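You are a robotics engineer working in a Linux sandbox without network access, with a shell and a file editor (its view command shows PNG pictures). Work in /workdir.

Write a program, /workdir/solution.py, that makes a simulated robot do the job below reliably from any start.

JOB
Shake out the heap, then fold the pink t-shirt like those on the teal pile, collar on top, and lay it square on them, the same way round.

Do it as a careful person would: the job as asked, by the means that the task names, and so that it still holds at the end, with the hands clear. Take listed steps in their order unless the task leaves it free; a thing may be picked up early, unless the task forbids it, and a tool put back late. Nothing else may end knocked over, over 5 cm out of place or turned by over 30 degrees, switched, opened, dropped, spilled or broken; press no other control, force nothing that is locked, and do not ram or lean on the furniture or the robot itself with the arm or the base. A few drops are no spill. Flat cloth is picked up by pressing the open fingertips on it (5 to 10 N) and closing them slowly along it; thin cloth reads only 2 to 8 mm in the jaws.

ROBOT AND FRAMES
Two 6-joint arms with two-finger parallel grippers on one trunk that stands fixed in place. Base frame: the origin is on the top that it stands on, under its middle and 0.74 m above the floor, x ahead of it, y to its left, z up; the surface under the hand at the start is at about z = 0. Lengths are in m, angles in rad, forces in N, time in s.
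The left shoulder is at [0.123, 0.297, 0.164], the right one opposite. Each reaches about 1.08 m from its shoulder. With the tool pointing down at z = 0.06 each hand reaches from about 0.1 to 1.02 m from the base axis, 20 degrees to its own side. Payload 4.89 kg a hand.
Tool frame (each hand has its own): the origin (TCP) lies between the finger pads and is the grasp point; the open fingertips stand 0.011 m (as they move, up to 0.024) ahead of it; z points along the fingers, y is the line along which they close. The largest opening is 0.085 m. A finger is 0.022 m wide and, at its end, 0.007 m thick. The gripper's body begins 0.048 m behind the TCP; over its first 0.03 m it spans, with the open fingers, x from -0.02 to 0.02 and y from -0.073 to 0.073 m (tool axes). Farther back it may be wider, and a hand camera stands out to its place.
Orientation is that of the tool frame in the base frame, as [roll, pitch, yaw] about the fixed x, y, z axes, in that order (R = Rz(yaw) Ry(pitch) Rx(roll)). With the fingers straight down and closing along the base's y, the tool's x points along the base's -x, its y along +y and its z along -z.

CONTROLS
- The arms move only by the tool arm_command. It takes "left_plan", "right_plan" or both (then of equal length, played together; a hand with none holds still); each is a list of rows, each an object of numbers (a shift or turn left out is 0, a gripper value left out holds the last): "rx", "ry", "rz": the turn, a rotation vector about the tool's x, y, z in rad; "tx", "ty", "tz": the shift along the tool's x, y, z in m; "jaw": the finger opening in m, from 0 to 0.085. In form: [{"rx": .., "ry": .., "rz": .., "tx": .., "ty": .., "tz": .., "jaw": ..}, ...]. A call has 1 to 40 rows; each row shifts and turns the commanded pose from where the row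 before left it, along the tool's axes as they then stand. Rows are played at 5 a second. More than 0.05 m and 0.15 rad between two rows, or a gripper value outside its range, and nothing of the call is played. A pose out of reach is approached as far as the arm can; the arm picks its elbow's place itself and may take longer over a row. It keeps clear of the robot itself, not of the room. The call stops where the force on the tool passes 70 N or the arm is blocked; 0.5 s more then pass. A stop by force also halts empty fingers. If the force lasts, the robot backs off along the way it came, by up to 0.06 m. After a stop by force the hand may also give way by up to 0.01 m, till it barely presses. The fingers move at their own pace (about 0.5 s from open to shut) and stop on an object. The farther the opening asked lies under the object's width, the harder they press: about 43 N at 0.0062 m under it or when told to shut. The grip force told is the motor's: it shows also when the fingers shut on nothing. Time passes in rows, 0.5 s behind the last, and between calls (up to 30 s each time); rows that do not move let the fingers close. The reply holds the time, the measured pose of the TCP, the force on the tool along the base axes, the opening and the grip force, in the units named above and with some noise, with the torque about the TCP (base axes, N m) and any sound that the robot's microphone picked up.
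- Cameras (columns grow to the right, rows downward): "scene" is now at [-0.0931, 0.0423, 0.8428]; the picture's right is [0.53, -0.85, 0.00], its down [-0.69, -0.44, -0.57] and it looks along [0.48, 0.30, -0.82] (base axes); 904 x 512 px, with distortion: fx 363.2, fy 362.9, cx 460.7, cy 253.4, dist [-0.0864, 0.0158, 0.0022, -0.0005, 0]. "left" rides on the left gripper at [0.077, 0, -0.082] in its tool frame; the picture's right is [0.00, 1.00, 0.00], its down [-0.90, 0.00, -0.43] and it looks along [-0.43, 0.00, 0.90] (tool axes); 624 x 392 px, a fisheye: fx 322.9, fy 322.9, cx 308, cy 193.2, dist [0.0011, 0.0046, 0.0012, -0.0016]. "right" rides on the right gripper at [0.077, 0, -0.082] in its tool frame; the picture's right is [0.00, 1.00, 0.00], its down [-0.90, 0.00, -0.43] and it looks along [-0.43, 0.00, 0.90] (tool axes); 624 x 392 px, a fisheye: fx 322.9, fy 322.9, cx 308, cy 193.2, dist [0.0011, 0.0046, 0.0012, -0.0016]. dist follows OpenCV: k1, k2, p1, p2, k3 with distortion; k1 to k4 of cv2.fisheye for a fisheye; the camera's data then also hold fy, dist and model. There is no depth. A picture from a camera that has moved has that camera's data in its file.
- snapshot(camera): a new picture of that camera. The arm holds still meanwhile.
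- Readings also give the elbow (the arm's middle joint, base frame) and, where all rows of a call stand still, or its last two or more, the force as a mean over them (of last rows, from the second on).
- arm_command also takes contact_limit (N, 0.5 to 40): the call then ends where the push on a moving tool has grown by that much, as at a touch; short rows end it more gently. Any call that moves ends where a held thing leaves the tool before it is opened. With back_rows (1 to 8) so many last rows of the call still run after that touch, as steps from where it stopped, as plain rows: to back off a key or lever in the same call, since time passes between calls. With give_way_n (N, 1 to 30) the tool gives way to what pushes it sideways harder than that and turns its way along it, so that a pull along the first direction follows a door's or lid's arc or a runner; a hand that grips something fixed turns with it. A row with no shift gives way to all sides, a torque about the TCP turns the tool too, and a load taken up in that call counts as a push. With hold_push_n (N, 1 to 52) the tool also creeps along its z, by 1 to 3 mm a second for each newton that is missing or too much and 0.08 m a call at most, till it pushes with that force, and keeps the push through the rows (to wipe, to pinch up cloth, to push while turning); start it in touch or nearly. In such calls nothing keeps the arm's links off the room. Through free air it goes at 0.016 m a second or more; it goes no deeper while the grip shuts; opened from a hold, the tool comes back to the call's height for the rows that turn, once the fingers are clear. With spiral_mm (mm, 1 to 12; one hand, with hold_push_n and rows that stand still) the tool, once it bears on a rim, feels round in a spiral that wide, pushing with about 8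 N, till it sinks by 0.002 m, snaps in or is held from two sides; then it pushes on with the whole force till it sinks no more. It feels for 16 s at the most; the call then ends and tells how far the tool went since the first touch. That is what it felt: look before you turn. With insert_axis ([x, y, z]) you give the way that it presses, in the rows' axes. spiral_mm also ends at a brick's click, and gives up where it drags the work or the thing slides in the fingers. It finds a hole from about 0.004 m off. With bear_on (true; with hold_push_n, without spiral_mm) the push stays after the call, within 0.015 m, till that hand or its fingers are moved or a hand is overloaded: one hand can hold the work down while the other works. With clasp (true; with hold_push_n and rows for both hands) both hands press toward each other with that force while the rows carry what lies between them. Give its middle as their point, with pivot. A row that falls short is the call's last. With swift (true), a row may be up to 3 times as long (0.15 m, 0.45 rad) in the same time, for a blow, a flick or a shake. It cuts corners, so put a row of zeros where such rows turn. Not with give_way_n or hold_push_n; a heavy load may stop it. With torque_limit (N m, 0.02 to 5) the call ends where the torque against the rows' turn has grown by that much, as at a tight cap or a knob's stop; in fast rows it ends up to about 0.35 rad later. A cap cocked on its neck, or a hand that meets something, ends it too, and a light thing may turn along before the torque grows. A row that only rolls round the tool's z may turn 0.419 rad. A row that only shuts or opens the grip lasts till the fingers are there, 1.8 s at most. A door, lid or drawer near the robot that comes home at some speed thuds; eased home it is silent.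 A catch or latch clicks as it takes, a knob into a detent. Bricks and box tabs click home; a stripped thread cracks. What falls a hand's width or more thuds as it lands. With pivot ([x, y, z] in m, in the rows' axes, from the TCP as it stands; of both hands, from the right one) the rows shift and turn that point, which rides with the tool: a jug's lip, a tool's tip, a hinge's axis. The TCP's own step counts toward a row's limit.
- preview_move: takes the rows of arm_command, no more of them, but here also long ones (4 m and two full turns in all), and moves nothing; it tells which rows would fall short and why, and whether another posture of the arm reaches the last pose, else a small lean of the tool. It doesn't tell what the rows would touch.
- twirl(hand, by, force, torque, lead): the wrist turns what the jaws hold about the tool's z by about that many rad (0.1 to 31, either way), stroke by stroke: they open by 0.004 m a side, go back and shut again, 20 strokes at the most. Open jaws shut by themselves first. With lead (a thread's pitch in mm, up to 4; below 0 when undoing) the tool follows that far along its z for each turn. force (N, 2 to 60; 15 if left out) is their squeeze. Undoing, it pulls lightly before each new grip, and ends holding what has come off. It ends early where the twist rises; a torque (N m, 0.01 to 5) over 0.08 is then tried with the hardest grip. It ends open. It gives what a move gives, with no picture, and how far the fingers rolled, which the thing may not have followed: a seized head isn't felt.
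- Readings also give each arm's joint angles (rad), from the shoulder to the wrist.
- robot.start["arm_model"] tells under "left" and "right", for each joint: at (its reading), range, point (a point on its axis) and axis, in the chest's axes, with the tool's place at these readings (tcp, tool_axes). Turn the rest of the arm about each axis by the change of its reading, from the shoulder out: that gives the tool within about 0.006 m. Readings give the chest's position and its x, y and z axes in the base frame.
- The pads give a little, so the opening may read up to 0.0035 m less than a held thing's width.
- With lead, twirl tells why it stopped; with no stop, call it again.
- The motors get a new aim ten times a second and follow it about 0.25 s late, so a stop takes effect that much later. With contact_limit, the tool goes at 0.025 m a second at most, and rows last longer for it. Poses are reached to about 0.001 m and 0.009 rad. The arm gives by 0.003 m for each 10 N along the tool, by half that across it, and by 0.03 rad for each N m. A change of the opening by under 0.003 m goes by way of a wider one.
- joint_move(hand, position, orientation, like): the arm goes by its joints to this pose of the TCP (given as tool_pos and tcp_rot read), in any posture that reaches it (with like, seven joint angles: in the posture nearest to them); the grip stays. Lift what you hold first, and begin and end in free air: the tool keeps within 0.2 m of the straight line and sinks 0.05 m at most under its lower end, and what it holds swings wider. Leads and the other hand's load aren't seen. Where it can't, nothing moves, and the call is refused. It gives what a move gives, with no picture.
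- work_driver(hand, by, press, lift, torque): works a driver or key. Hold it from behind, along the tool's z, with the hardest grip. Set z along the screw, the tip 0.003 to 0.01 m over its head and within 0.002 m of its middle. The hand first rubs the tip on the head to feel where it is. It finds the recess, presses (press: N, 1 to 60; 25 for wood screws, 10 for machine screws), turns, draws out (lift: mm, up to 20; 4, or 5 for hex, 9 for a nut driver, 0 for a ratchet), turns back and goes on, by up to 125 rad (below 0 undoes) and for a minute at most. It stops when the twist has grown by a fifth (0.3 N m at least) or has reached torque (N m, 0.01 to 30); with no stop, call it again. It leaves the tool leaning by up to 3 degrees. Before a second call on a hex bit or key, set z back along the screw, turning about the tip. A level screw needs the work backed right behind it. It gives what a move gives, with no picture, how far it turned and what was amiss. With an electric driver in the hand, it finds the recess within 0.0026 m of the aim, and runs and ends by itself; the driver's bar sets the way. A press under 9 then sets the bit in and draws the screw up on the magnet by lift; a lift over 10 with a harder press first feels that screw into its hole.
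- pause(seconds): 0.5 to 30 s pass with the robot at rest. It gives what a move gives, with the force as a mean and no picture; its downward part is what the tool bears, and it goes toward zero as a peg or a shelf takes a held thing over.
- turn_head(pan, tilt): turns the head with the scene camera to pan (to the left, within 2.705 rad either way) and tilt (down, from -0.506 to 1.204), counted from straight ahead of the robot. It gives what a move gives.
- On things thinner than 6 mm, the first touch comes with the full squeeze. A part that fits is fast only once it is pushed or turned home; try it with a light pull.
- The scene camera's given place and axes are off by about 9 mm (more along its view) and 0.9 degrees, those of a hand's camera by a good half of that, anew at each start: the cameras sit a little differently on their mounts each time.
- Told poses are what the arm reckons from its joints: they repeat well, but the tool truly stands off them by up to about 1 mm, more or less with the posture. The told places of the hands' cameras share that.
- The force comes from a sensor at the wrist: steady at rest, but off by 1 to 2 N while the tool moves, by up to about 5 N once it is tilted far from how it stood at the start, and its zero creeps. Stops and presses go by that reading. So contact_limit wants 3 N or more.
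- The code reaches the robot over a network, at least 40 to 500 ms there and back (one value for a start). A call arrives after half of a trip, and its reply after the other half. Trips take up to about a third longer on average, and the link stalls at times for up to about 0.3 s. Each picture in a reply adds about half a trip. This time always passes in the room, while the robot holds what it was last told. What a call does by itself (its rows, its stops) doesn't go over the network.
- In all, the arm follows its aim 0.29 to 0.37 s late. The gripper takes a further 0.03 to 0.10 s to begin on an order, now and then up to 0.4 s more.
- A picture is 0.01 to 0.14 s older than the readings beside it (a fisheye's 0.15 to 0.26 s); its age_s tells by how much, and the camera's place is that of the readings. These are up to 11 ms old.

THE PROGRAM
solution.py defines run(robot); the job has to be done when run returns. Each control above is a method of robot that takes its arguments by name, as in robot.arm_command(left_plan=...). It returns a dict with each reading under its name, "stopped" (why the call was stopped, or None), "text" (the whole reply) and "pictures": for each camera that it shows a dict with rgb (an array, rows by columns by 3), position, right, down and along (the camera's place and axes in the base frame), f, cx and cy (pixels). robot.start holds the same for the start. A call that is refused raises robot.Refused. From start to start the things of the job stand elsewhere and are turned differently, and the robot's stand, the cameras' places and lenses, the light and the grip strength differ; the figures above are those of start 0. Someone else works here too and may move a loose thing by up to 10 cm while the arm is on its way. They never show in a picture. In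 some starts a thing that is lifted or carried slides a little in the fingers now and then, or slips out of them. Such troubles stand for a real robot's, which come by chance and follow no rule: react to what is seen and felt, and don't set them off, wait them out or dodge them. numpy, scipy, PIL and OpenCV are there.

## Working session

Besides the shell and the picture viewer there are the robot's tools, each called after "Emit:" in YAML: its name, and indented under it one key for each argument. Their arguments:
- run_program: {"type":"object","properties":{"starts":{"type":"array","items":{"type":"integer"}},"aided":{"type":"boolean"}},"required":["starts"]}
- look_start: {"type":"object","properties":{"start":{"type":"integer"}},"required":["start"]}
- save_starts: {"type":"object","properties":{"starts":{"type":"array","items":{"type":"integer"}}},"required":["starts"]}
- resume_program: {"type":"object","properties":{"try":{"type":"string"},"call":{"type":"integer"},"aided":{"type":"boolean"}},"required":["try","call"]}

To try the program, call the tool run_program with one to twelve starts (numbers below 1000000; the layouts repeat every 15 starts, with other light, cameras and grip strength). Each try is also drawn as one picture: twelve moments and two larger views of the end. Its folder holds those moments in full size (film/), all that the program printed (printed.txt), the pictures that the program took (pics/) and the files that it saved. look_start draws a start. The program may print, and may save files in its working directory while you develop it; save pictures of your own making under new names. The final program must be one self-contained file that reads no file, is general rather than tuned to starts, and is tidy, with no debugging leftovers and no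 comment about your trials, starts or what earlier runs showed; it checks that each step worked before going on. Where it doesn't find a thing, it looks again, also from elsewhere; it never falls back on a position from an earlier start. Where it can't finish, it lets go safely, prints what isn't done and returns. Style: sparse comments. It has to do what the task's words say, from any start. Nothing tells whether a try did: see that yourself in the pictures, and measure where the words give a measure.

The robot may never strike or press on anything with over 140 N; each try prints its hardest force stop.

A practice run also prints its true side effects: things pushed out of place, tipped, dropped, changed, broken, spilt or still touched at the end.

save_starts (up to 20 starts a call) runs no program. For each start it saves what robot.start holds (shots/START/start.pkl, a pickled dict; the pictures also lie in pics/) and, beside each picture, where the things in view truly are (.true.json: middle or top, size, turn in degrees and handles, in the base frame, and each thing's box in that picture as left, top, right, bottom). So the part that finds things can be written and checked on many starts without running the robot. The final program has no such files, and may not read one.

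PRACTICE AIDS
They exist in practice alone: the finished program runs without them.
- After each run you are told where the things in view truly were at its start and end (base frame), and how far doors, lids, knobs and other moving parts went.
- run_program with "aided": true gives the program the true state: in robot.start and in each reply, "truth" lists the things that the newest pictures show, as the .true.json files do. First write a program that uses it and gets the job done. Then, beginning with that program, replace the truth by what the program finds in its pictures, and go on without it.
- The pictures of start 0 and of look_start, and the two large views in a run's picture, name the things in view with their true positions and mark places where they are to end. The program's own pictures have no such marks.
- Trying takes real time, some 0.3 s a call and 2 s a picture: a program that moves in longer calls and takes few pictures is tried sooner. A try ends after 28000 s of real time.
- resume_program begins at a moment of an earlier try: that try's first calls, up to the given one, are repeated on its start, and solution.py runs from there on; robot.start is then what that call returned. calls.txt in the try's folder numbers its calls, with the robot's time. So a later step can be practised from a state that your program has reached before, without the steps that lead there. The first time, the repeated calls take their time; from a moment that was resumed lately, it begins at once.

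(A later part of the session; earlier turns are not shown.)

```bash
cd /workdir/dev/src; sed -n 1,370p p6_job.py
```

```text
# ---------------------------------------------------------------- the job

BOTH = np.array([True, True])
FLIPS = np.pi * np.array([(0, 0), (0, 1), (1, 0), (1, 1)])
TOUCH, HOVER, DRAG = 0.012, 0.13, 0.025
HEM_SPAN = 2 * HALF_WIDTH - 0.04
LANDING = np.array([-0.194, 0])  # where the hands set the fold down, in the pile's frame


def line_of(points):
    """The heading from the left hand's point to the right hand's, counted so that the arms don't cross on the way."""
    return wrap(heading(points[1, :2] - points[0, :2]) + np.pi / 2) - np.pi / 2


def span_of(points):
    return np.linalg.norm(points[1, :2] - points[0, :2])


def moved(aim, shift=(0, 0), z=None):
    aim = aim.copy()
    aim[:, :2] += shift
    aim[:, 2] = aim[:, 2] if z is None else z
    return aim


def splayed(aim):
    """Hands that are close together lean apart, so that their bodies have room."""
    facing = np.cos(aim[:, 3] - heading(aim[::-1, :2] - aim[:, :2]))
    aim[:, 4] = facing * max(0.14 - span_of(aim), 0) / 0.24
    return aim


def firmness(used, firm):
    return np.where(np.array(used)[:, None], firm, FREE)


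class Job:
    def __init__(self, robot):
        self.hands = Hands(robot)
        self.table = self.planner = self.pile = self.spots = self.shirt_at = self.laid = None
        self.released, self.landing = np.full((2, 2), np.inf), LANDING
        self.folded, self.heading, self.barred = [], None, []
        self.calibrated = self.doubted = False
        self.failures = self.shakes = self.lifts = self.hem_lifts = self.stackings = 0

    # -- looking

    def panorama(self, pans=(2.0, 1.0, 0.0, -1.0, -2.0)):
        pictures = []
        for pan in pans:
            self.hands.call("turn_head", pan=pan, tilt=1.1)
            pictures.append(self.hands.picture("scene"))
        return pictures

    def survey(self):
        pictures = self.panorama()
        self.table = Table([View(p, self.hands.balls(), (0, 0), 1.2, 0.008, 0) for p in pictures])
        self.planner = Planner(self.hands.arms, self.table)
        first = [self.hands.robot.start["pictures"][side] for side in SIDES]
        self.shirt_at = self.glimpse(pictures + first, View.pink)
        self.find_pile(self.glimpse(pictures, View.teal))
        middle = place(self.table.pose, self.table.extent.mean(1))
        self.hands.call("turn_head", pan=float(heading(middle - POST[3, :2])), tilt=1.0)

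    def glimpse(self, pictures, colour):
        """Roughly where the largest patch of a colour lies on the table."""
        views = [View(p, self.hands.balls(), (0.1, 0), 1.0, 0.008, 0.03) for p in pictures]
        on_table = self.table.past(views[0].xy).max(-1) < (0.05 if colour is View.pink else -0.04)
        patches = [Patch.find(view, colour(view) & on_table, 0.002) for view in views]
        return max((p for p in patches if p), key=lambda p: p.area).centre if any(patches) else None

    def search_points(self):
        points = place(self.table.pose, box(*(self.table.extent + [0.2, -0.2]), 3))
        return sorted(points, key=lambda p: np.linalg.norm(p - [0.4, 0]))

    def resting(self):
        """Places for an idle hand: where it is, or drawn in toward its base."""
        now = self.hands.state
        now[:, 2], now[:, 4:] = np.maximum(now[:, 2], 0.25), 0
        swings = np.array([-0.5, 0.3, 1.0, 1.6])[:, None] * [1, -1]
        return [now] + [self.hands.unwound(np.c_[self.hands.bases + 0.34 * toward(s), [0.4, 0.4], s, np.zeros((2, 2))])
                        for s in swings]

    def look(self, target, radius, height, z, turns, eyes=(0, 1)):
        """A view of a place from straight above, by whichever hand and turn gets there most easily."""
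        rests, options = self.resting(), []
        for i in eyes:
            used, out = np.arange(2) == i, heading(target - self.hands.bases[i])
            firm, sight = firmness(used, np.array([4, 4, 4, 0.3, 1.5, 1.5])), (*target, radius, i)
            for yaw, slant in [(out + turn, 0) for turn in turns] + [(out, 0.35)]:
                eye = np.array([0, 0, 0, yaw, slant - 0.25, 0])
                axes = tool_pose(eye)[1]
                eye[:3] = np.r_[target - height * np.tan(slant) * toward(yaw), height] + axes @ [-0.077, 0, 0.082 + TIP]
                for rest in rests:
                    aim = self.hands.unwound(np.where(used[:, None], eye, rest))
                    extra = 0.004 * ((aim - rests[0]) ** 2 @ [10, 10, 10, 1, 0, 0]).sum() + 0.5 * slant
                    options.append((extra, i, knot(aim, firm, floor=0.2, sight=sight)))
        costs = self.planner.judge([[k] for _, _, k in options]) + [extra for extra, _, _ in options]
        best = (options[n] for n in np.argsort(costs)[:16])
        routes = ((i, Route(k.aim, k.firm, floor=0.2, sight=k.sight)) for _, i, k in best)
        i, route = self.choose(routes, "look from above", wanted=1)
        self.hands.move(route.states[1:], jaws=(0.03, 0.03), step=0.045)
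        self.hands.open(np.arange(2) == i, 0.085)
        return View(self.hands.picture(SIDES[i]), self.hands.balls(), target, radius + 0.14, z=z)

    def calibrate(self):
        """Sees the shirt with each hand turned two ways; its seeming shift tells that camera's error."""
        self.calibrated = True
        for i in range(2):
            patches, axes = [], []
            for side in (-1, 1):
                with contextlib.suppress(NoWay):
                    view = self.look(self.shirt_at, 0.26, 0.6, 0.006, side * np.array([1.0, 1.4]), [i])
                    patches.append(Patch.find(view, view.pink()))
                    axes.append(self.hands.level_axes(i))
            if len(patches) == 2 and all(patch and patch.cut < 0.25 for patch in patches):
                shift, turn = patches[0].shift_from(patches[1]), axes[0] - axes[1]
                if np.linalg.norm(shift) < 0.03:
                    self.hands.camera_errors[i] = np.linalg.solve(turn.T @ turn + 0.15 * np.eye(2), shift @ turn)

    def find(self, name, guess, colour, radius, height, z, **areas):
        """The whole outline of a thing; where it isn't seen whole, looks again, also from elsewhere."""
        targets, best, tries = [] if guess is None else [guess], None, 0
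        others = iter(self.search_points())
        while tries < 3:
            target = targets.pop() if targets else next(others, None)
            if target is None:
                break
            try:
                view = self.look(target, radius, height, z, 0.5 * tries + np.arange(-2, 3) * np.pi / 3)
            except NoWay:
                continue
            on_table = self.table.past(view.xy).max(-1) < (0.08 if colour is View.pink else 0)
            patch = Patch.find(view, colour(view) & on_table, **areas)
            if patch:
                if patch.cut < 0.06 and np.linalg.norm(patch.centre - target) < 0.5 * radius:
                    return patch
                best, tries = min(best or patch, patch, key=lambda p: p.cut), tries + 1
                targets.append(patch.centre)
        if not best:
            raise Trouble(f"the {name} wasn't found")
        return best

    def find_pile(self, guess):
        pose, misfit = pile_pose(self.find("pile", guess, View.teal, 0.16, 0.5, PILE_TOP, least=0.015, most=0.08))
        if self.pile is None or misfit < 0.004:
            self.pile = pose

    def find_shirt(self):
        cloth = self.find("shirt", self.shirt_at, View.pink, 0.26, 0.6, 0.006)
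        self.shirt_at = cloth.centre
        return cloth

    def still_there(self, cloth, used):
        """From just above it: whether the cloth lies as it was seen."""
        inside = ndimage.binary_erosion(cloth.plain & cloth.mask, iterations=int(0.022 / cloth.view.step))
        for side, state in itertools.compress(zip(SIDES, self.hands.state), used):
            view = View(self.hands.picture(side), self.hands.balls(), state, 0.1, 0.003)
            wood = view.seen & (abs(view.hue - 36) < 14) & (view.saturation > 0.2) & (view.value > 0.2)
            gone, come = wood & (cloth.view.at(inside, view.xy) > 0.5), view.pink() & (cloth.outside(view.xy) > 0.05)
            if gone.sum() + come.sum() > 0.06 * view.seen.sum():
                return False
        return True

    # -- room to work

    def off_pile(self, points):
        return (abs(local(self.pile, points) + [0.108, 0]) - [0.115, 0.095]).max(-1)

    def crowding(self, points):
        """How far the worst of these points on the table intrudes on an edge, the pile or the robot."""
        feet = np.vstack([self.hands.bases, [0, 0]])
        robot = 0.13 - np.linalg.norm(points[..., None, :] - feet, axis=-1).min(-1)
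        edge, pile = self.table.past(points).max(-1) + 0.025, 0.025 - self.off_pile(points)
        return np.max([edge, pile, robot], 0).max(-1, initial=0)

    def roomy(self, shape, each):
        """For every heading, the few best poses for a shape on the table, each with a cost."""
        centres = place(self.table.pose, box(*self.table.extent, 40))
        awkward = ((np.linalg.norm(centres[:, None] - self.hands.bases, axis=-1) - 0.5) ** 2).sum(1)
        for turn in self.table.pose[2] + np.arange(0, 2 * np.pi, np.pi / 8):
            points = place(np.array([0, 0, turn]), shape)
            origins = centres - points.mean(0)
            costs = (15 * self.crowding(origins[:, None] + points)) ** 2
            order = costs + awkward + 0.3 * (centres[:, 0] < 0.15)
            for _ in range(each):
                k = order.argmin()
                order[np.linalg.norm(centres - centres[k], axis=1) < 0.06] = np.inf
                yield costs[k], np.r_[origins[k], turn]

    def grip(self, points, z, closing, flips=None):
        """Both hands upright at two points, closing along a heading, their cameras on the given or easier side."""
        aim = np.c_[points, z + np.zeros(2), closing + np.pi / 2 + np.zeros(2), np.zeros((2, 2))]
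        aim[:, 3] += np.pi * (np.cos(aim[:, 3] - heading(points - self.hands.bases)) < 0) if flips is None else flips
        return self.hands.unwound(aim)

    def side_points(self, pose, side):
        return place(pose, [(along, side * fold_line(along)) for along in (-0.05, -0.38)])

    def folding_costs(self, poses):
        sides = [[knot(self.grip(self.side_points(pose, side)[::order], TOUCH, pose[2] + np.pi / 2), CREASE)]
                 for pose in poses for side in (1, -1) for order in (1, -1)]
        left = 0.043 * np.sign(np.cos(self.pile[2]))
        halves = []
        for pose in poses:
            points = place(pose, [(-HALF_LINE, left), (-HALF_LINE, -left)])
            aim = self.grip(points, TOUCH, pose[2])
            aim[:, 3] = heading(points[::-1] - points)
            halves.append([knot(splayed(aim), CREASE), knot(moved(aim, 0.2 * toward(pose[2]), 0.28), TRACK)])
        poses = np.array(poses)
        costs = (wrap(poses[:, 2] - self.pile[2]) / 2) ** 4
        for pose in self.barred:
            costs += 3 * np.exp(-((wrap(poses - pose) / [0.1, 0.1, 0.4]) ** 2).sum(1))
        return costs + self.planner.judge(sides).reshape(-1, 2, 2).min(2).sum(1) + self.planner.judge(halves)

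    def find_spots(self):
        """Poses in which the spread shirt has room and can be folded."""
        spots = by_cost(self.roomy(np.vstack([SHIRT, box((-LENGTH, -0.03), (-0.15, 0.15))]), 3))[:30]
        costs = self.folding_costs([pose for _, pose in spots]) + [cost for cost, _ in spots]
        self.spots = [(costs[k], spots[k][1]) for k in np.argsort(costs) if costs[k] < costs.min() + 1.0]

    # -- routes

    def transit(self, goal):
        """A route for the empty hands to a goal: straight, or else by way of their resting places."""
        now, rests = self.hands.state, self.resting()[2:4]
        detours = [[]] + [[rest] for rest in rests]
        detours += [[np.where(idle, rest, now), np.where(idle, rest, goal)]
                    for rest in rests for idle in np.eye(2)[..., None]]
        for detour in detours:
            route = Route(now)
            for via in detour:
                route.to(via, FREE, floor=HOVER)
            if self.planner.plan(route.to(goal, FIXED, FREE, floor=HOVER - 0.01)):
                yield route

    def complete(self, route):
        """Adds the way to a planned route's start; False if the arms can't go all of it."""
        if route.given:
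            return self.hands.within_reach(route.states)
        for lead in itertools.islice(self.transit(route.states[0]), 2):
            if self.hands.within_reach(np.concatenate([lead.states[:-1], route.states])):
                route.after(lead)
                return True
        return False

    def choose(self, routes, purpose, wanted=2):
        """The cheapest of the first few routes that can be planned, with what came along with it."""
        for retries in (0, 2, 1):
            found, failed = [], []
            for note, route in routes:
                planned = self.planner.plan(route, retries)
                if planned and self.complete(route):
                    found.append((note, route))
                else:
                    route.caution *= 3 if planned else 1
                    failed.append((note, route))
                if len(found) == wanted:
                    break
            if found:
                return min(found, key=lambda f: f[1].cost)
            routes = sorted(failed, key=lambda f: f[1].strain)[:4]
        raise NoWay(f"the arms have no way to {purpose}")

    def follow(self, route, start, end, used=(False, False), **options):
        """Plays the part of a route between two marks and checks that the used hands still hold the cloth."""
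        touched = self.hands.move(route.states[route.marks[start] + 1:route.marks[end] + 1], **options)
        if not self.hands.holding[np.array(used)].all():
            raise Trouble("the cloth slipped out of the fingers")
        return touched

    def onward(self, route, used, aim, firm, way=None, **limits):
        """Extends a route for the used hands; an idle one stays out of the way."""
        route.to(np.where(used[:, None], aim, route.end), firmness(used, firm),
                 firmness(used, firm if way is None else way), floor=np.where(used, 0, 0.2), **limits)

    def approach(self, aim, used, firm):
        rest = self.resting()[0]
        hover = np.where(used[:, None], moved(aim, z=np.maximum(aim[:, 2] + 0.08, HOVER)), rest)
        route = Route(hover, firmness(used, NEAR), floor=np.where(used, 0, 0.2))
        self.onward(route, used, moved(aim, z=aim[:, 2] + 0.03), firm, NEAR)
        self.onward(route, used, aim, firm, mark="pinch")
        return route

    def take(self, route, used, cloth, opening, least, deep):
        """Goes to the route's pinch and gets at least so much cloth into each used hand."""
        self.follow(route, "start", "hover", jaws=np.where(used, opening, 0.03), step=0.045)
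        self.doubted = not self.doubted and not self.still_there(cloth, used)
        if self.doubted:
            raise Trouble("the shirt seems to have been moved")
        self.follow(route, "hover", "pinch", step=0.03)
        self.hands.pinch(used, opening, deep)
        for wider in (0.008, 0.016):
            poor, missed = used & (self.hands.openings < least), used & (self.hands.openings < 0.0015)
            if poor.any():
                self.hands.open(poor, opening + wider)
                if missed.any():
                    now = self.hands.state
                    raised = moved(now, z=now[:, 2] + 0.015 * missed)
                    inward = 0.009 * missed[:, None] * unit(cloth.centre - now[:, :2])
                    self.hands.move([raised, moved(raised, inward), moved(now, inward, now[:, 2] + 0.004 * missed)])
                self.hands.pinch(poor, opening + wider, True)
        if (used & ~self.hands.holding).any():
            raise Trouble("the fingers caught no cloth")
        self.laid = None

    def swing(self, route, used, points, z, hang, mark=None):
        """Carries what hangs from the hands to new points, turning the hands along with the line between them."""
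        first = route.end
        if not used.all():
            aim = moved(first, points - first[:, :2], z)
            aim[:, 3] += wrap(heading(points - self.hands.bases) - heading(first[:, :2] - self.hands.bases))
            return self.onward(route, used, aim, TRACK, CARRY, hang=hang * used, mark=mark)
        turn, spans = line_of(points) - line_of(first), (span_of(first), span_of(points))
        count = int(abs(turn) / 0.35) + 1
        for share in np.arange(1, count + 1) / count:
            span = np.interp(share, (0, 1), spans)
            middle = (first[:, :2] + share * (points - first[:, :2])).mean(0)
            aim = first.copy()
            aim[:, :2] = middle + np.outer((-span / 2, span / 2), toward(line_of(first) + share * turn))
            aim[:, 2] += min(2 * share, 1) * (z - first[:, 2])
            aim[:, 3] += share * turn
            aim[:, 4:] *= 1 - share * route.given
            if share < 1:
                route.to(aim, CARRY, span=max(span, span_of(route.end)), hang=hang)
            else:
                route.to(aim, TRACK, CARRY, mark, span=span, hang=hang)

    # -- spreading

    def lay_points(self, lay, span):
        """Where the hands end up; a lay is (x, y, heading of the drag, side that the left hand is on)."""
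        return place(lay, [(0, lay[3] * span / 2), (0, -lay[3] * span / 2)])

    def rank_lays(self, lays, used, span, depth):
        """Lays (cost, lay), with the cost of the arms' poses at their start and end added."""
        groups = []
        for _, lay in lays:
            points = self.lay_points(lay, span)
            aim = np.where(used[:, None], self.grip(points, 0.02, lay[2] + np.pi / 2), self.resting()[0])
            top = np.where(used[:, None], moved(aim, -(depth + DRAG) * toward(lay[2]), depth + 0.04), aim)
            groups.append([knot(aim, firmness(used, NEAR)), knot(top, firmness(used, TRACK), hang=depth * used)])
        costs = self.planner.judge(groups) + [cost for cost, _ in lays]
        return [(costs[k], lays[k][1]) for k in np.argsort(costs)]

    def free_lays(self, used, span, depth, sides=(1,), by_hem=False):
        """Lays anywhere, best those that bring the shirt near the place and heading for folding."""
        shape, spot = box((-depth, 0.02), (-span / 2 - 0.04, span / 2 + 0.04)), self.spots[0][1]
        handy, facing = place(spot, [-LENGTH / 2, 0]), spot[2] + np.pi * by_hem
        lays = [(cost / 3 + 3 * np.sum((place(pose, [-depth / 2, 0]) - handy) ** 2)
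                 + (0.15 if by_hem else 0.04) * wrap(pose[2] - facing) ** 2, np.r_[pose, side])
                for cost, pose in self.roomy(shape, 2) for side in sides]
        return self.rank_lays(lays, used, span, depth)

    def lay_down(self, route, used, lay, span, depth):
        """Extends a route from the top of a lay: the cloth trails onto the table behind the hands."""
        top, ahead = route.end, toward(lay[2])
        self.onward(route, used, moved(top, 0.012 * ahead, depth - 0.025), TRACK)
        self.onward(route, used, moved(top, (depth + DRAG - 0.055) * ahead, 0.05), TRACK)
        self.onward(route, used, moved(top, (depth + DRAG) * ahead, 0.018), NEAR, mark="down")
        self.onward(route, used, moved(top, (depth + DRAG + 0.015) * ahead, HOVER + 0.02), LOOSE, mark="away")

    def lifting(self, aim, used, cloth, lay, span, depth):
        """A whole route: pinch, lift, carry to the start of a lay, stretch there and lay down."""
        route = self.approach(aim, used, CORNER)
        inward = unit(cloth.centre - aim[used, :2].mean(0))
        self.onward(route, used, moved(aim, 0.01 * inward, aim[:, 2] + 0.05), NEAR)
        self.onward(route, used, moved(aim, 0.07 * inward, 0.25), CARRY, span=span_of(aim) * used.all())
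        self.to_top(route, used, lay, min(span, span_of(aim)) * used.all(), depth)
        if used.all():
```

```bash
cd /workdir/dev/src; sed -n 370,730p p6_job.py
```

```text
        if used.all():
            self.to_top(route, used, lay, span, depth, "stretched")
        self.lay_down(route, used, lay, span, depth)
        return route

    def to_top(self, route, used, lay, span, depth, mark="top"):
        self.swing(route, used, self.lay_points(lay, span) - (depth + DRAG) * toward(lay[2]), depth + 0.04, depth, mark)

    def stretch(self, longest):
        """Draws the hands apart till the cloth between them is taut, and eases off a little."""
        now = self.hands.state
        spread = np.outer((-0.5, 0.5), unit(now[1, :2] - now[0, :2]))
        for span in np.arange(longest, span_of(now), -0.03):
            route = Route(now)
            for between in np.linspace(span_of(now), span, 6)[1:]:
                aim = moved(now, spread * (between - span_of(now)))
                route.to(aim, CARRY * [3, 3, 1, 3, 3, 3], mark="wide", span=between)
            if self.planner.plan(route):
                if self.follow(route, "start", "wide", BOTH, contact_limit=3.0, step=0.01):
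                    self.hands.move([moved(self.hands.state, -0.014 * spread)])
                break
        return span_of(self.hands.state)

    def shake(self, used, ahead):
        now = self.hands.state
        jolts = np.array([(0.05, 0.03), (-0.05, -0.05)] * 2 + [(0, 0)])
        for size in (1.0, 0.5):
            states = [np.where(used[:, None], moved(now, a * ahead, now[:, 2] + z), now) for a, z in size * jolts]
            if self.planner.strain(np.array(states)).max() < 0.015:
                left, right = self.hands.rows(np.repeat(states, 2, axis=0))
                self.hands.call("arm_command", left_plan=left, right_plan=right, swift=True)
                return

    def put_down(self, used, lays, span, depth):
        def routes():
            for _, lay in lays[:10]:
                route = Route(self.hands.state)
                self.to_top(route, used, lay, span, depth)
                self.lay_down(route, used, lay, span, depth)
                yield lay, route

        lay, route = self.choose(routes(), "lay the shirt down", wanted=1)
        self.follow(route, "start", "top", used)
        self.hands.call("pause", seconds=2.0)
        self.follow(route, "top", "down", used, step=0.03)
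        self.hands.open(used, 0.03)
        self.follow(route, "down", "away")
        self.laid, self.shirt_at = lay, place(lay, [-depth / 2, 0])
        self.released = self.lay_points(lay, span)

    def corner_grip(self, points, closing, flips):
        return self.grip(points, TOUCH + PILE_TOP * (self.off_pile(points) < 0.025), closing, flips)

    def twist_cost(self, aim):
        return 0.004 * ((aim[:, 3] - heading(aim[:, :2] - self.hands.bases)) ** 2).sum()

    def near_lays(self, lays, points, span):
        """Lays in order of their cost with the turn from the line through these points added."""
        turns = [line_of(self.lay_points(lay, span)) - line_of(points) for _, lay in lays]
        return by_cost((cost + 0.03 * turn ** 2, lay) for (cost, lay), turn in zip(lays, turns))

    def lift_two(self, cloth, points, span, depth, lays_for, exact=False):
        """Takes the cloth by two points, shakes it out between the hands and lays it down."""
        points = self.table.within(points)
        picks = [(order, self.corner_grip(points[::order], heading(points[1] - points[0]), flips))
                 for order in (1, -1) for flips in FLIPS]
        costs = self.planner.judge([[knot(aim, CORNER)] for _, aim in picks])
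        lays = {order: self.near_lays(lays_for(order), points[::order], span) for order in (1, -1)}
        options = by_cost((cost + more + self.twist_cost(aim) + 0.05 * rank, order, aim, lay)
                          for cost, (order, aim) in zip(costs, picks) if cost < 0.6
                          for rank, (more, lay) in enumerate(lays[order][:4]))
        routes = (((order, lay), self.lifting(aim, BOTH, cloth, lay, span, depth))
                  for _, order, aim, lay in options[:14])
        (order, lay), route = self.choose(routes, "lift the shirt with both hands")
        self.take(route, BOTH, cloth, 0.035, 0.0034 if exact else 0.0015, deep=exact)
        self.follow(route, "pinch", "top", BOTH)
        span = min(self.stretch(span + 0.04 if exact else 0.5), 0.45)
        self.shake(BOTH, toward(lay[2]))
        if exact:
            lays = [(0, lay)] + lays[order]
        else:
            lays = self.near_lays(self.free_lays(BOTH, span, depth, [lay[3]]), self.hands.state, span)
        self.put_down(BOTH, lays, span, depth)

    def lift_one(self, cloth, point):
        """Takes the cloth by one point, shakes it out and lays it down lengthwise."""
        points, depth, options = self.table.within(np.array([point, point])), 0.48, []
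        grips = [self.corner_grip(points, heading(point - cloth.centre) + np.pi / 2, flips) for flips in FLIPS[::3]]
        for used in np.eye(2, dtype=bool):
            aims = [np.where(used[:, None], grip, self.resting()[0]) for grip in grips]
            costs = self.planner.judge([[knot(aim, firmness(used, CORNER))] for aim in aims])
            if costs.min() < 0.6:
                lays = self.free_lays(used, 0, depth)[:4]
                options += [(cost + more, used, aim, lay) for cost, aim in zip(costs, aims) for more, lay in lays]
        routes = (((used, lay), self.lifting(aim, used, cloth, lay, 0, depth))
                  for _, used, aim, lay in by_cost(options))
        (used, lay), route = self.choose(routes, "lift the shirt")
        self.take(route, used, cloth, 0.035, 0.0015, deep=False)
        self.follow(route, "pinch", "top", used)
        self.shake(used, toward(lay[2]))
        self.put_down(used, [(0, lay)], 0, depth)

    def lift_hem(self, cloth, corners):
        """Lays the shirt by its hem where it can be folded, or on the way there. The same face stays up:
        turned over by its hem, it would pleat."""
        points = np.array([cloth.inset(corner, 0.026) for corner in corners])

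        def final(order):
            lays = [(cost, np.r_[place(spot, [0.015 - LENGTH, 0]), spot[2] + np.pi, -order])
                    for cost, spot in self.spots]
            ranked = self.rank_lays(lays, BOTH, HEM_SPAN, LENGTH)
            return [(cost, lay) for cost, lay in ranked if cost < self.spots[0][0] + 2]

        def part_way(order):
            return self.free_lays(BOTH, HEM_SPAN, LENGTH, [-order], by_hem=True)

        try:
            self.lift_two(cloth, points, HEM_SPAN, LENGTH, final, exact=True)
        except NoWay:
            self.lift_two(cloth, points, HEM_SPAN, LENGTH, part_way, exact=True)

    def lift_pair(self, cloth, corners, depth, turn_over):
        points = np.array([cloth.inset(corner, depth) for corner in corners])
        first_left = np.sin(heading(points[0] - points[1]) - heading(points.mean(0) - cloth.centre)) > 0
        side = 1 if first_left != turn_over else -1
        self.lift_two(cloth, points, 0.42, 0.38, lambda order: self.free_lays(BOTH, 0.42, 0.38, [side * order]))

    def lift_corners(self, cloth, pose, misfit):
        """Takes the shirt by its sleeves or else by far corners that weren't just held, and lays it front up."""
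        corners, shares = cloth.corners()
        trailing = np.zeros(len(corners)) if self.laid is None else -local(self.laid, corners)[:, 0]
        just_held = np.linalg.norm(corners[:, None] - self.released, axis=-1).min(1) < 0.07
        luck = self.planner.random.uniform(0, 0.03 * min(self.lifts, 5), len(corners))

        def promise(pair):
            jutting = (luck - 0.2 * shares)[pair].sum()
            return span_of(corners[pair]) + trailing[pair].max() + jutting - just_held[pair].all()

        pairs = sorted(map(list, itertools.combinations(range(len(corners)), 2)), key=promise, reverse=True)
        front_up = shows_print(cloth)
        choices = [(corners[pair], turn_over) for pair in pairs[:2] for turn_over in (not front_up, front_up)]
        if misfit < 2:
            choices.insert(0, (cloth.nearest(place(pose, SLEEVES)), not front_up))
        depth = 0.018 + 0.008 * (self.failures % 3)
        for pair, turn_over in choices:
            with contextlib.suppress(NoWay):
                return self.lift_pair(cloth, pair, depth, turn_over)
        for corner in corners[np.argsort(shares - trailing - luck)[:3]]:
            with contextlib.suppress(NoWay):
                return self.lift_one(cloth, cloth.inset(corner, depth))
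        raise Trouble("the shirt is out of reach")

    def lies_flat(self, cloth, pose, misfit):
        """Whether the shirt is spread front up. Pleats show as a shirt that is too short. After many shakes a little
        more is allowed, such as a sleeve that stays tucked under."""
        allowed = np.interp(self.shakes, (4, 10), (1, 1.5))
        return misfit < allowed and shows_print(cloth, pose) and hem_shortfall(cloth, pose) < 0.015 * allowed

    def find_hem(self, cloth, pose, misfit):
        """The corners of the hem, left first, if it shows and lifting it promises to help."""
        nearly = misfit < 1.6 and shows_print(cloth, pose) and hem_shortfall(cloth, pose) < 0.02 and self.hem_lifts < 3
        if nearly or self.lies_flat(cloth, pose, misfit):
            return cloth.nearest(place(pose, mirrored([(-LENGTH, HALF_WIDTH + 0.02)])))
        for off, pose, ends in hem_poses(cloth) * (self.hem_lifts == 0):
            if off < (0.018 if self.laid is not None and np.cos(pose[2] - self.laid[2]) > 0.6 else 0.011):
                return ends

    def spread(self, cloth, pose, misfit):
        """One step toward a flat shirt."""
        hem = self.find_hem(cloth, pose, misfit)
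        self.shakes += 1
        with contextlib.suppress(NoWay):
            if hem is not None:
                self.lift_hem(cloth, hem)
                self.hem_lifts += 1
                return
        self.hem_lifts = 0
        self.lift_corners(cloth, pose, misfit)
        self.lifts += 1

    # -- folding

    def creasing(self, points, closing):
        """The ways to pinch a fold line at two points, easiest first."""
        aims = [splayed(self.grip(points[::order], TOUCH, closing, flips)) for order in (1, -1) for flips in FLIPS]
        costs = self.planner.judge([[knot(aim, CREASE)] for aim in aims])
        costs += [self.twist_cost(aim) for aim in aims]
        return [aims[k] for k in np.argsort(costs) if costs[k] < 1.5]

    def set_down(self, route, aim, out, z):
        """Extends a route: brings a held fold down to aim, then strokes it flat outward."""
        route.to(moved(aim, -0.06 * out, z + 0.04), LAND).to(moved(aim, z=z), LAND * [1, 1, 1, 2, 1, 2], mark="down")
        route.to(moved(aim, 0.03 * out, z + 0.004), NEAR).to(moved(aim, 0.04 * out, z + HOVER), LOOSE, mark="away")

    def allow_for_lean(self, route):
        """Cloth leaves leaning fingers aslant, so the last part of the route is shifted to make up for that."""
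        if self.planner.plan(route):
            for k in range(route.marks["top"], len(route.knots)):
                fingers = tool_pose(route.states[min(k, route.marks["down"])])[1][:, :2, 2]
                route.knots[k].aim[:, :2] -= 0.025 * fingers.mean(0)
        return route

    def let_go(self, route):
        self.hands.open(BOTH, 0.022)
        self.follow(route, "down", "away", step=0.02)

    def fold_side(self, cloth, pose, side):
        """Lifts the fold line till the side hangs free, then lowers it outward so that the side goes under.
        The hands toe in, which tucks the two ends under further."""
        out = side * toward(pose[2] + np.pi / 2)

        def routes():
            for aim in self.creasing(self.side_points(pose, side), heading(out)):
                route = self.approach(aim, BOTH, CREASE).to(moved(aim, -0.01 * out, 0.05), NEAR)
                toed = aim.copy()
                toed[:, 3] -= 0.25 * side * np.sign(local(pose, aim[:, :2])[:, 0] + HALF_LINE)
                route.to(moved(toed, -0.15 * out, 0.165), TRACK, mark="top")
                self.set_down(route, moved(toed, -0.012 * out), out, 0.02)
                yield None, route

        route = self.choose(routes(), "fold a side")[1]
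        self.take(route, BOTH, cloth, 0.045, 0.0028, deep=True)
        self.folded, self.heading = self.folded + [side], pose[2]
        self.follow(route, "pinch", "down", BOTH, step=0.03)
        self.let_go(route)

    def stack(self, cloth, pose):
        """Lifts the strip by its middle, so that it hangs doubled, and trails it onto the pile."""
        (left,), (right,) = cloth.edges(pose, -HALF_LINE)
        middle, span = (left + right) / 2, max(left - right - 0.094, 0.085)
        points = place(pose, [(-HALF_LINE, middle + span / 2), (-HALF_LINE, middle - span / 2)])
        ahead, back = toward(pose[2]), -toward(self.pile[2])

        def routes():
            for aim in self.creasing(points, pose[2]):
                side = np.sign(local(pose, aim[0, :2])[1] - middle)
                ends = place(self.pile, self.landing + [(0, side * span / 2), (0, -side * span / 2)])
                route = self.approach(aim, BOTH, CREASE).to(moved(aim, 0.01 * ahead, 0.05), NEAR)
                route.to(moved(aim, 0.17 * ahead, 0.22), TRACK).to(moved(aim, 0.17 * ahead, 0.30), CARRY, span=span)
                self.swing(route, BOTH, ends - 0.25 * back, 0.29, 0.22, "top")
                end = moved(route.end, 0.25 * back)
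                route.to(moved(end, -0.19 * back, 0.235), LAND, hang=0.17)
                self.set_down(route, end, back, PILE_TOP + 0.028)
                yield None, self.allow_for_lean(route)

        route = self.choose(routes(), "carry the shirt to the pile")[1]
        self.take(route, BOTH, cloth, 0.05, 0.004, deep=True)
        self.folded = []
        self.follow(route, "pinch", "top", BOTH, step=0.03)
        self.follow(route, "top", "down", BOTH, step=0.025)
        self.shirt_at, self.stackings = place(self.pile, [-0.11, 0]), self.stackings + 1
        self.shakes = self.lifts = self.hem_lifts = 0
        self.let_go(route)

    def ready(self, cloth, pose, misfit):
        """Whether the shirt lies flat and front up where it can be folded."""
        return self.lies_flat(cloth, pose, misfit) and self.folding_costs([pose])[0] < self.spots[0][0] + 1.5

    def fold(self, cloth, pose):
        """The next fold. Where the arms can't make it, the shirt is to be spread anew in another pose."""
        if len(self.folded) == 2:
            self.find_pile(place(self.pile, [-0.11, 0]))
        try:
            if len(self.folded) == 2:
                self.stack(cloth, pose)
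            else:
                self.fold_side(cloth, pose, -self.folded[0] if self.folded else 1)
        except NoWay:
            self.folded, self.barred = [], self.barred + [pose]
            self.find_spots()
            raise

    def unstack(self, cloth):
        """Takes the shirt off the pile again by its shoulders. The next stacking is to make up for its offset."""
        error = cloth.bounds(self.pile) - PILE_BOUNDS
        if abs(error).max() < 0.03:
            self.landing = LANDING - np.clip(LANDING - self.landing + 0.6 * error.mean(0), -0.012, 0.012)
        pose = np.r_[cloth.centre, self.pile[2]]
        try:
            self.lift_two(cloth, place(pose, mirrored([(0.065, 0.06)])), 0.12, LENGTH,
                          lambda order: self.free_lays(BOTH, 0.12, LENGTH, [order]), exact=True)
        except NoWay:
            self.lift_one(cloth, place(pose, (0.05, 0)))

    # -- all together

    def recover(self):
        """Lays down what the hands still hold, lets go and lifts them clear."""
        for depth in (0.4, 0.25, 0.1):
            used = self.hands.holding
            if (self.hands.state[used, 2] > 0.15).any():
                span = span_of(self.hands.state) * used.all()
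                with contextlib.suppress(Trouble):
                    self.hands.open(~used, 0.03)
                    return self.put_down(used, self.free_lays(used, span, depth, (1, -1)), span, depth)
        self.hands.open(BOTH, 0.03)
        now = self.hands.state
        raised = moved(now, z=np.maximum(now[:, 2], HOVER + 0.03))
        route = Route(now).to(raised, LOOSE)
        self.hands.move(route.states[1:] if self.planner and self.planner.plan(route) else [raised], contact_limit=15)

    def teal_in(self, view):
        mask = view.teal() & (self.table.past(view.xy).max(-1) < -0.04)
        return view.xy[ndimage.binary_opening(mask, iterations=4)]

    def step(self):
        """Looks at the shirt and does what is next; returns True once it lies neatly on the pile."""
        if self.stackings and self.off_pile(self.shirt_at) < -0.04:
            cloth = self.find("shirt", self.shirt_at, View.pink, 0.16, 0.5, PILE_TOP + 0.02)
            self.shirt_at = cloth.centre
            if untidiness(cloth, self.pile, self.teal_in(cloth.view)) < TIDINESS[self.stackings - 1]:
                return True
            if self.stackings == len(TIDINESS):
                raise Unfinished("the shirt lies on the pile, but not neatly")
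            if self.off_pile(cloth.centre) < -0.04:
                return self.unstack(cloth)
        cloth = self.find_shirt()
        teal = self.teal_in(cloth.view)
        if (self.off_pile(teal) > 0.05).sum() > 200:
            self.find_pile(teal.mean(0))
            self.find_spots()
        if not self.calibrated and cloth.area > 0.08:
            self.calibrate()
            cloth = self.find_shirt()
        if self.folded:
            pose, misfit = shirt_pose(cloth, self.folded, self.heading + np.array([-0.5, 0, 0.5]))
            if misfit > 1.5 or not folded_straight(cloth, pose, self.folded):
                self.folded = []
        if not self.folded:
            pose, misfit = shirt_pose(cloth)
        if self.folded or self.ready(cloth, pose, misfit):
            self.fold(cloth, pose)
        else:
            self.spread(cloth, pose, misfit)
        return False

    def work(self):
        for _ in range(STEPS):
            try:
                if not self.spots:
                    self.survey()
                    self.find_spots()
                if self.step():
                    return
            except Trouble as trouble:
                print("Trying again:", trouble)
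                self.failures += 1
                with contextlib.suppress(Trouble):
                    self.recover()
        raise Unfinished("the shirt doesn't lie neatly folded on the pile")


def run(robot):
    try:
        Job(robot).work()
        print("The shirt lies folded on the pile.")
    except Unfinished as reason:
        print("Not done:", reason)
```

```bash
cd /workdir/dev/src; cat z_dev.py; cat ../mocks.sh
```

```text
# ================================================================ development hooks
import time as _time, traceback as _tb, pickle as _pk, functools as _ft
_LOG = open("log.txt", "w", buffering=1)
_S = {"n": 0, "depth": 0, "calls": 0, "job": None}
np.set_printoptions(precision=3, suppress=True, linewidth=200)


def _short(v):
    if isinstance(v, np.ndarray):
        return str(np.round(v * 1.0, 3).tolist()) if v.size <= 12 else f"arr{v.shape}"
    if isinstance(v, (float, np.floating)):
        return f"{v:.4f}"
    if isinstance(v, (tuple, list)):
        return "(" + ", ".join(_short(x) for x in v[:4]) + (", ...%d" % len(v) if len(v) > 4 else "") + ")"
    if isinstance(v, Patch):
        return f"Patch(area {v.area:.4f} at {np.round(v.centre, 3).tolist()} cut {v.cut:.3f})"
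    if isinstance(v, Route):
        return f"Route({len(v.knots)} cost {v.cost:.3f} strain {v.strain:.4f})"
    if isinstance(v, (View, Job, Hands, Planner)) or callable(v) or hasattr(v, "__next__"):
        return "_"
        return "{" + ", ".join(f"{k}: {_short(x)}" for k, x in v.items()) + "}"
    return str(v)


def _log(*a):
    job = _S["job"]
    clock = job.hands.reading.get("clock", 0) if job else 0
    print(f"[{_S['calls']:3d} {clock:6.1f}] " + "  " * _S["depth"] + " ".join(_short(x) for x in a), file=_LOG)


def _trace(owner, name, enter=True):
    f = owner[name] if isinstance(owner, dict) else getattr(owner, name)

    @_ft.wraps(f)
    def g(*a, **k):
        if enter:
            _log(">", name, *[x for x in a if not isinstance(x, (Job, Hands))], *k.items())
        _S["depth"] += 1
        t = _time.process_time()
        try:
            r = f(*a, **k)
        except Trouble as e:
            _S["depth"] -= 1
            _log("!", name, repr(e))
            raise
        _S["depth"] -= 1
        if r is not None or not enter:
            _log("<", name, r, f"cpu {_time.process_time() - t:.1f}")
        return r
    if isinstance(owner, dict):
        owner[name] = g
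    else:
        setattr(owner, name, g)


def _px(view, p):
    n = view.xy.shape[0]
    c = (np.asarray(p)[..., :2] - view.origin) / view.step
    return np.int32(np.round(np.stack([n - 1 - c[..., 1], n - 1 - c[..., 0]], -1)))


def _draw(poly=None, points=None, colour=(255, 255, 0), text=None):
    if "view" not in _S:
        return
    view, im = _S["view"], _S["im"]
    if poly is not None:
        cv2.polylines(im, [_px(view, poly)], True, colour, 1, cv2.LINE_AA)
    for p in ([] if points is None else _px(view, points).reshape(-1, 2)):
        cv2.circle(im, tuple(map(int, p)), 4, colour, 2)
    if text:
        _S["line"] += 1
        cv2.putText(im, text, (4, 16 * _S["line"]), 0, 0.5, (255, 255, 255), 1, cv2.LINE_AA)
    cv2.imwrite(f"v{_S['n']:02d}.png", im[..., ::-1])


def _hook(owner, name):
    def deco(h):
        f = owner[name] if isinstance(owner, dict) else getattr(owner, name)
        g = _ft.wraps(f)(lambda *a, **k: h(f, *a, **k))
        if isinstance(owner, dict):
            owner[name] = g
        else:
            setattr(owner, name, g)
    return deco


@_hook(Job, "find")
def _(f, self, name, *a, **k):
    patch = f(self, name, *a, **k)
    _S["n"] += 1
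    _S["view"], _S["line"] = patch.view, 0
    _S["im"] = np.ascontiguousarray(np.clip(patch.view.rgb, 0, 255).astype(np.uint8)[::-1, ::-1])
    _S["im"][~patch.view.seen[::-1, ::-1]] //= 2
    _draw(text=f"{_S['n']} {name} call {_S['calls']}")
    _log("picture", _S["n"], patch)
    if _S.get("truth"):
        _pk.dump(_S["truth"], open(f"truth{_S['n']:02d}.pkl", "wb"))
    return patch


@_hook(Job, "look")
def _(f, self, *a, **k):
    view = f(self, *a, **k)
    _pk.dump((_S["camera"], self.hands.balls(), a, k), open(f"look{_S['calls']:03d}.pkl", "wb"))
    return view


@_hook(Hands, "picture")
def _(f, self, camera):
    _S["camera"] = f(self, camera)
    _S["truth"] = self.reading.get("truth")
    return _S["camera"]


@_hook(Job, "take")
def _(f, self, route, used, *a, **k):
    _draw(points=route.states[route.marks["pinch"]][used], colour=(0, 255, 0))
    _pk.dump((route.states, route.marks), open(f"route{_S['n']:02d}.pkl", "wb"))
    return f(self, route, used, *a, **k)


@_hook(globals(), "shirt_pose")
def _(f, cloth, folded=(), *a, **k):
    r = f(cloth, folded, *a, **k)
    if r[1] < 3:
        _draw(place(r[0], SHIRT))
    _draw(text=f"misfit {r[1]:.2f} folded {list(folded)}")
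    return r


@_hook(globals(), "pile_pose")
def _(f, *a, **k):
    r = f(*a, **k)
    _draw(place(r[0], FOLDED))
    return r


@_hook(Hands, "call")
def _(f, self, control, **k):
    _S["calls"] += 1
    r = f(self, control, **k)
    if control == "arm_command":
        opts = {n: v for n, v in k.items() if not n.endswith("_plan")}
        _log("cmd", len(k.get("left_plan") or k.get("right_plan")), opts, "stop", r["stopped"], "gap", self.openings * 1000,
             "F", np.round(r["left_force"]), np.round(r["right_force"]), "at", np.round(self.state, 2))
        if "short" in r["text"]:
            _log("text", r["text"][:400].replace("\n", " "))
    return r


@_hook(Hands, "within_reach")
def _(f, self, states):
    _S["calls"] += 1
    r = f(self, states)
    if not r:
        left, right = self.rows(states[np.unique(np.linspace(1, len(states) - 1, 40).round().astype(int))])
        _S["calls"] += 1
        left[0]["jaw"] = right[0]["jaw"] = 0.03
        _log("preview says short", self.robot.preview_move(left_plan=left, right_plan=right)["text"][:500].replace("\n", " "))
        _pk.dump(states, open(f"short{_S['calls']:03d}.pkl", "wb"))
    return r


@_hook(Planner, "plan")
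def _(f, self, route, *a):
    r = f(self, route, *a)
    if not r:
        _S["failed"] = _S.get("failed", 0) + 1
    return r


@_hook(Job, "choose")
def _(f, self, routes, purpose, *a, **k):
    _S["failed"], t = 0, _time.process_time()
    try:
        r = f(self, routes, purpose, *a, **k)
        _log("chose", purpose, r, "failed", _S["failed"], f"cpu {_time.process_time() - t:.1f}")
        return r
    except NoWay:
        _log("no way", purpose, "failed", _S["failed"], f"cpu {_time.process_time() - t:.1f}")
        raise


@_hook(Job, "calibrate")
def _(f, self, *a):
    f(self, *a)
    _log("camera errors", self.hands.camera_errors * 1000)


@_hook(Job, "__init__")
def _(f, self, robot):
    f(self, robot)
    _S["job"] = self


@_hook(Job, "step")
def _(f, self):
    _pk.dump({k: v for k, v in self.__dict__.items() if k not in ("hands", "planner", "table")} | {"table": self.table.__dict__},
             open(f"job{_S['calls']:03d}.pkl", "wb"))
    return f(self)


for _name in "survey calibrate find_spots step lift_pair lift_corners lift_one lift_two lift_hem spread stretch shake put_down fold_side stack unstack recover take".split():
    if hasattr(Job, _name):
        _trace(Job, _name)
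for _name in "still_there glimpse folding_costs".split():
    if hasattr(Job, _name):
        _trace(Job, _name, False)
for _name in "shirt_pose pile_pose untidiness shows_print hem_poses hem_shortfall folded_straight".split():
    if _name in globals():
        _trace(globals(), _name, False)
_run = run


VARIANTS, FLIP_FIRST = {}, False


@_hook(Job, "lift_pair")
def _(f, self, cloth, corners, depth, turn_over):
    return f(self, cloth, corners, depth, turn_over != (FLIP_FIRST and self.lifts == 0))



def run(robot):
    import os
    try:
        if VARIANTS:
            n = int(os.getcwd().split("start")[-1])
            globals().update(VARIANTS.get(n, {}))
            _log("layout", n, str(VARIANTS.get(n)), os.getcwd())
        _run(robot)
    except Exception:
        _tb.print_exc(file=_LOG)
        print(_tb.format_exc()[-600:])


def _restore(robot, table):
    """table: list of (run, call); picks the one whose clock matches this resume."""
    import re, glob
    def clock(run, call):
        return float(open(f"/workdir/runs/{run}/calls.txt").read().splitlines()[call - 1].split()[1])
    k = int(np.argmin([abs(clock(*e[:2]) - robot.start["clock"]) for e in table]))
    run, call = table[k][:2]
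    first = _pk.load(open(f"/workdir/shots/{int(run.split('start')[1]) % 15}/start.pkl", "rb"))
    for key in ("arm_model", "chest position"):
        if key not in robot.start:
            robot.start[key] = first[key]
    job = Job(robot)
    path = [f for f in sorted(glob.glob(f"/workdir/runs/{run}/job*.pkl")) if int(f[-7:-4]) <= call][-1]
    d = _pk.load(open(path, "rb"))
    job.table = Table.__new__(Table)
    job.table.__dict__ = d.pop("table")
    job.__dict__.update(d)
    job.planner = Planner(job.hands.arms, job.table)
    _S["calls"] = call
    _log("restored", run, call, path)
    return job, k
export OMP_NUM_THREADS=1 OPENBLAS_NUM_THREADS=1
echo $@ | tr ' ' '\n' | xargs -P2 -I{} sh -c 'python /workdir/dev/mock.py {} $SEED > /tmp/m{}.txt 2>&1'; for s in $@; do echo "== $s: $(sort /tmp/m$s.txt | uniq -c | cut -c9-220 | tail -5 | tr '\n' '|')"; done
```

```bash
cd /workdir/dev; cat us.py; cat sm.py | head -60; grep untidiness ../runs/030_start113/log.txt; ls ../runs | tail -15; cat ../runs/029_start113/printed.txt | tail -5; ls ../runs/029_start113 | head -50
```

```text
from zoom import *
import os
ims=[]
mm=lambda a:' '.join(f'{x*1000:4.0f}' for x in np.ravel(a))
for a in sys.argv[1:]:
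  for d in sorted(glob.glob(f'/workdir/runs/{a}*')):
    run=os.path.basename(d); log=open(d+'/log.txt').read()
    for m in re.finditer(r'picture (\d+) [^\n]*\n(?:[^\n]*shows_print[^\n]*\n)?[^\n]*< untidiness (\S+)',log):
        n=int(m[1]); pile=np.array(eval(re.findall(r'< pile_pose \((\[.*?\])',log[:m.start()])[-1]))
        v=view_of(run,n,0.2,0.001,z=0.06); cloth=Patch.find(v,v.pink()); bounds=cloth.bounds(pile)
        sides = np.abs(cloth.edges(pile, np.linspace(bounds[0, 0] + 0.02, bounds[1, 0] - 0.04, 12), 0.008))
        corners = [(along, across) for along in (bounds[0, 0], bounds[1, 0] - 0.02) for across in bounds[:, 1]]
        out=f'{run[:3]}/{run[9:]:>3}:{n:2} U{m[2][:4]} x {mm(bounds[:,0]+0.1085)} y {mm(bounds[:,1])} size {mm(np.diff(bounds,axis=0))} jut {mm(sides.max(1)-np.median(sides,1))} corn {mm(cloth.outside(place(pile,corners)))}'
        f=f'{d}/truth{n:02d}.pkl'
        if os.path.exists(f):
            T=pickle.load(open(f,'rb')); pink=[t for t in T if t['name'].startswith('pink')][0]; teal=[t for t in T if 'teal' in t['name']]
            top=max(teal,key=lambda t:t['centre'][2]); P=np.r_[top['centre'][:2],np.radians(top['yaw']+90)]
            c=local(P,np.array(pink['corners'])[:,:2]); c=c[np.argsort(np.arctan2(c[:,1],c[:,0]))]
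            out+=f" | W {mm([c[2,1]-c[1,1],c[3,1]-c[0,1]])} y {mm([(c[2,1]+c[1,1])/2,(c[3,1]+c[0,1])/2])} xb {mm(c[[0,3],0])} neck {mm(local(P,pink['neck'][:2]))}"
        print(out)
        if float(m[2])>float(os.environ.get('LO',0)):
            v=view_of(run,n,0.16,0.32/380); im=show(v); cv2.polylines(im,[px(v,place(pile,FOLDED))],True,(255,255,0),1,cv2.LINE_AA); ims.append(lab(im,f'{run[9:]}:{n} U{m[2][:4]}'))
sheet(ims,4)
import sys,glob,re,os
def sm(run):
    out=[]
    for l in open(f'/workdir/runs/{run}/log.txt'):
        if m:=re.search(r'picture (\d+)',l): out.append(f'#{m[1]}')
        elif m:=re.search(r'< shirt_pose .*\], ([\d.]+)\)',l): out.append(f'm{float(m[1]):.1f}')
        elif m:=re.search(r'< untidiness ([\d.]+)',l): out.append(f'U{float(m[1]):.2f}')
        elif m:=re.search(r'> (lift_hem|lift_corners|lift_one|fold_side|stack|unstack|recover)',l): out.append(m[1].replace('lift_','').replace('fold_','').upper())
        elif m:=re.search(r'hold_push.*gap \[([\d.]+), ([\d.]+)\]',l): out.append(f'({m[1]},{m[2]})')
        elif m:=re.search(r'< stretch ([\d.]+)',l): out.append(f's{float(m[1]):.2f}')
        elif m:=re.search(r'! step (\w+)\(.(.*).\)',l): out.append(f'!{m[2][-22:]}!')
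        elif 'no way' in l and '!' not in l: out.append('noway')
        elif 'Traceback' in l: out.append('CRASH')
        if (m:=re.search(r'cmd \d+ (\{.*\}) stop (?!None)(.{30})',l)) and 'contact_limit: 3' not in m[1]: out.append(f'STOP[{l[1:4]} {m[2]}]')
    return run[:4]+run[9:]+': '+' '.join(out)
for a in sys.argv[1:]:
    for d in sorted(glob.glob(f'/workdir/runs/{a}'+('' if '_' in a else '*'))): print(sm(os.path.basename(d)))
[136  250.1] < untidiness 0.5356 cpu 0.0
[160  286.5] < untidiness 0.4638 cpu 0.0
027_start94
028_start49
029_start106
029_start107
029_start108
029_start110
029_start111
029_start112
029_start113
029_start114
029_start115
029_start116
029_start118
029_start119
030_start113
The shirt lies folded on the pile.
calls.txt
film
film.png
job015.pkl
job036.pkl
job081.pkl
job095.pkl
job109.pkl
job128.pkl
log.txt
look014.pkl
look019.pkl
look040.pkl
look044.pkl
look048.pkl
look052.pkl
look056.pkl
look060.pkl
look085.pkl
look099.pkl
look113.pkl
look117.pkl
look132.pkl
pics
printed.txt
route02.pkl
route04.pkl
route05.pkl
route06.pkl
route08.pkl
solution.py
truth01.pkl
truth02.pkl
truth03.pkl
truth04.pkl
truth05.pkl
truth06.pkl
truth07.pkl
truth08.pkl
truth09.pkl
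v01.png
v02.png
v03.png
v04.png
v05.png
v06.png
v07.png
v08.png
v09.png
```

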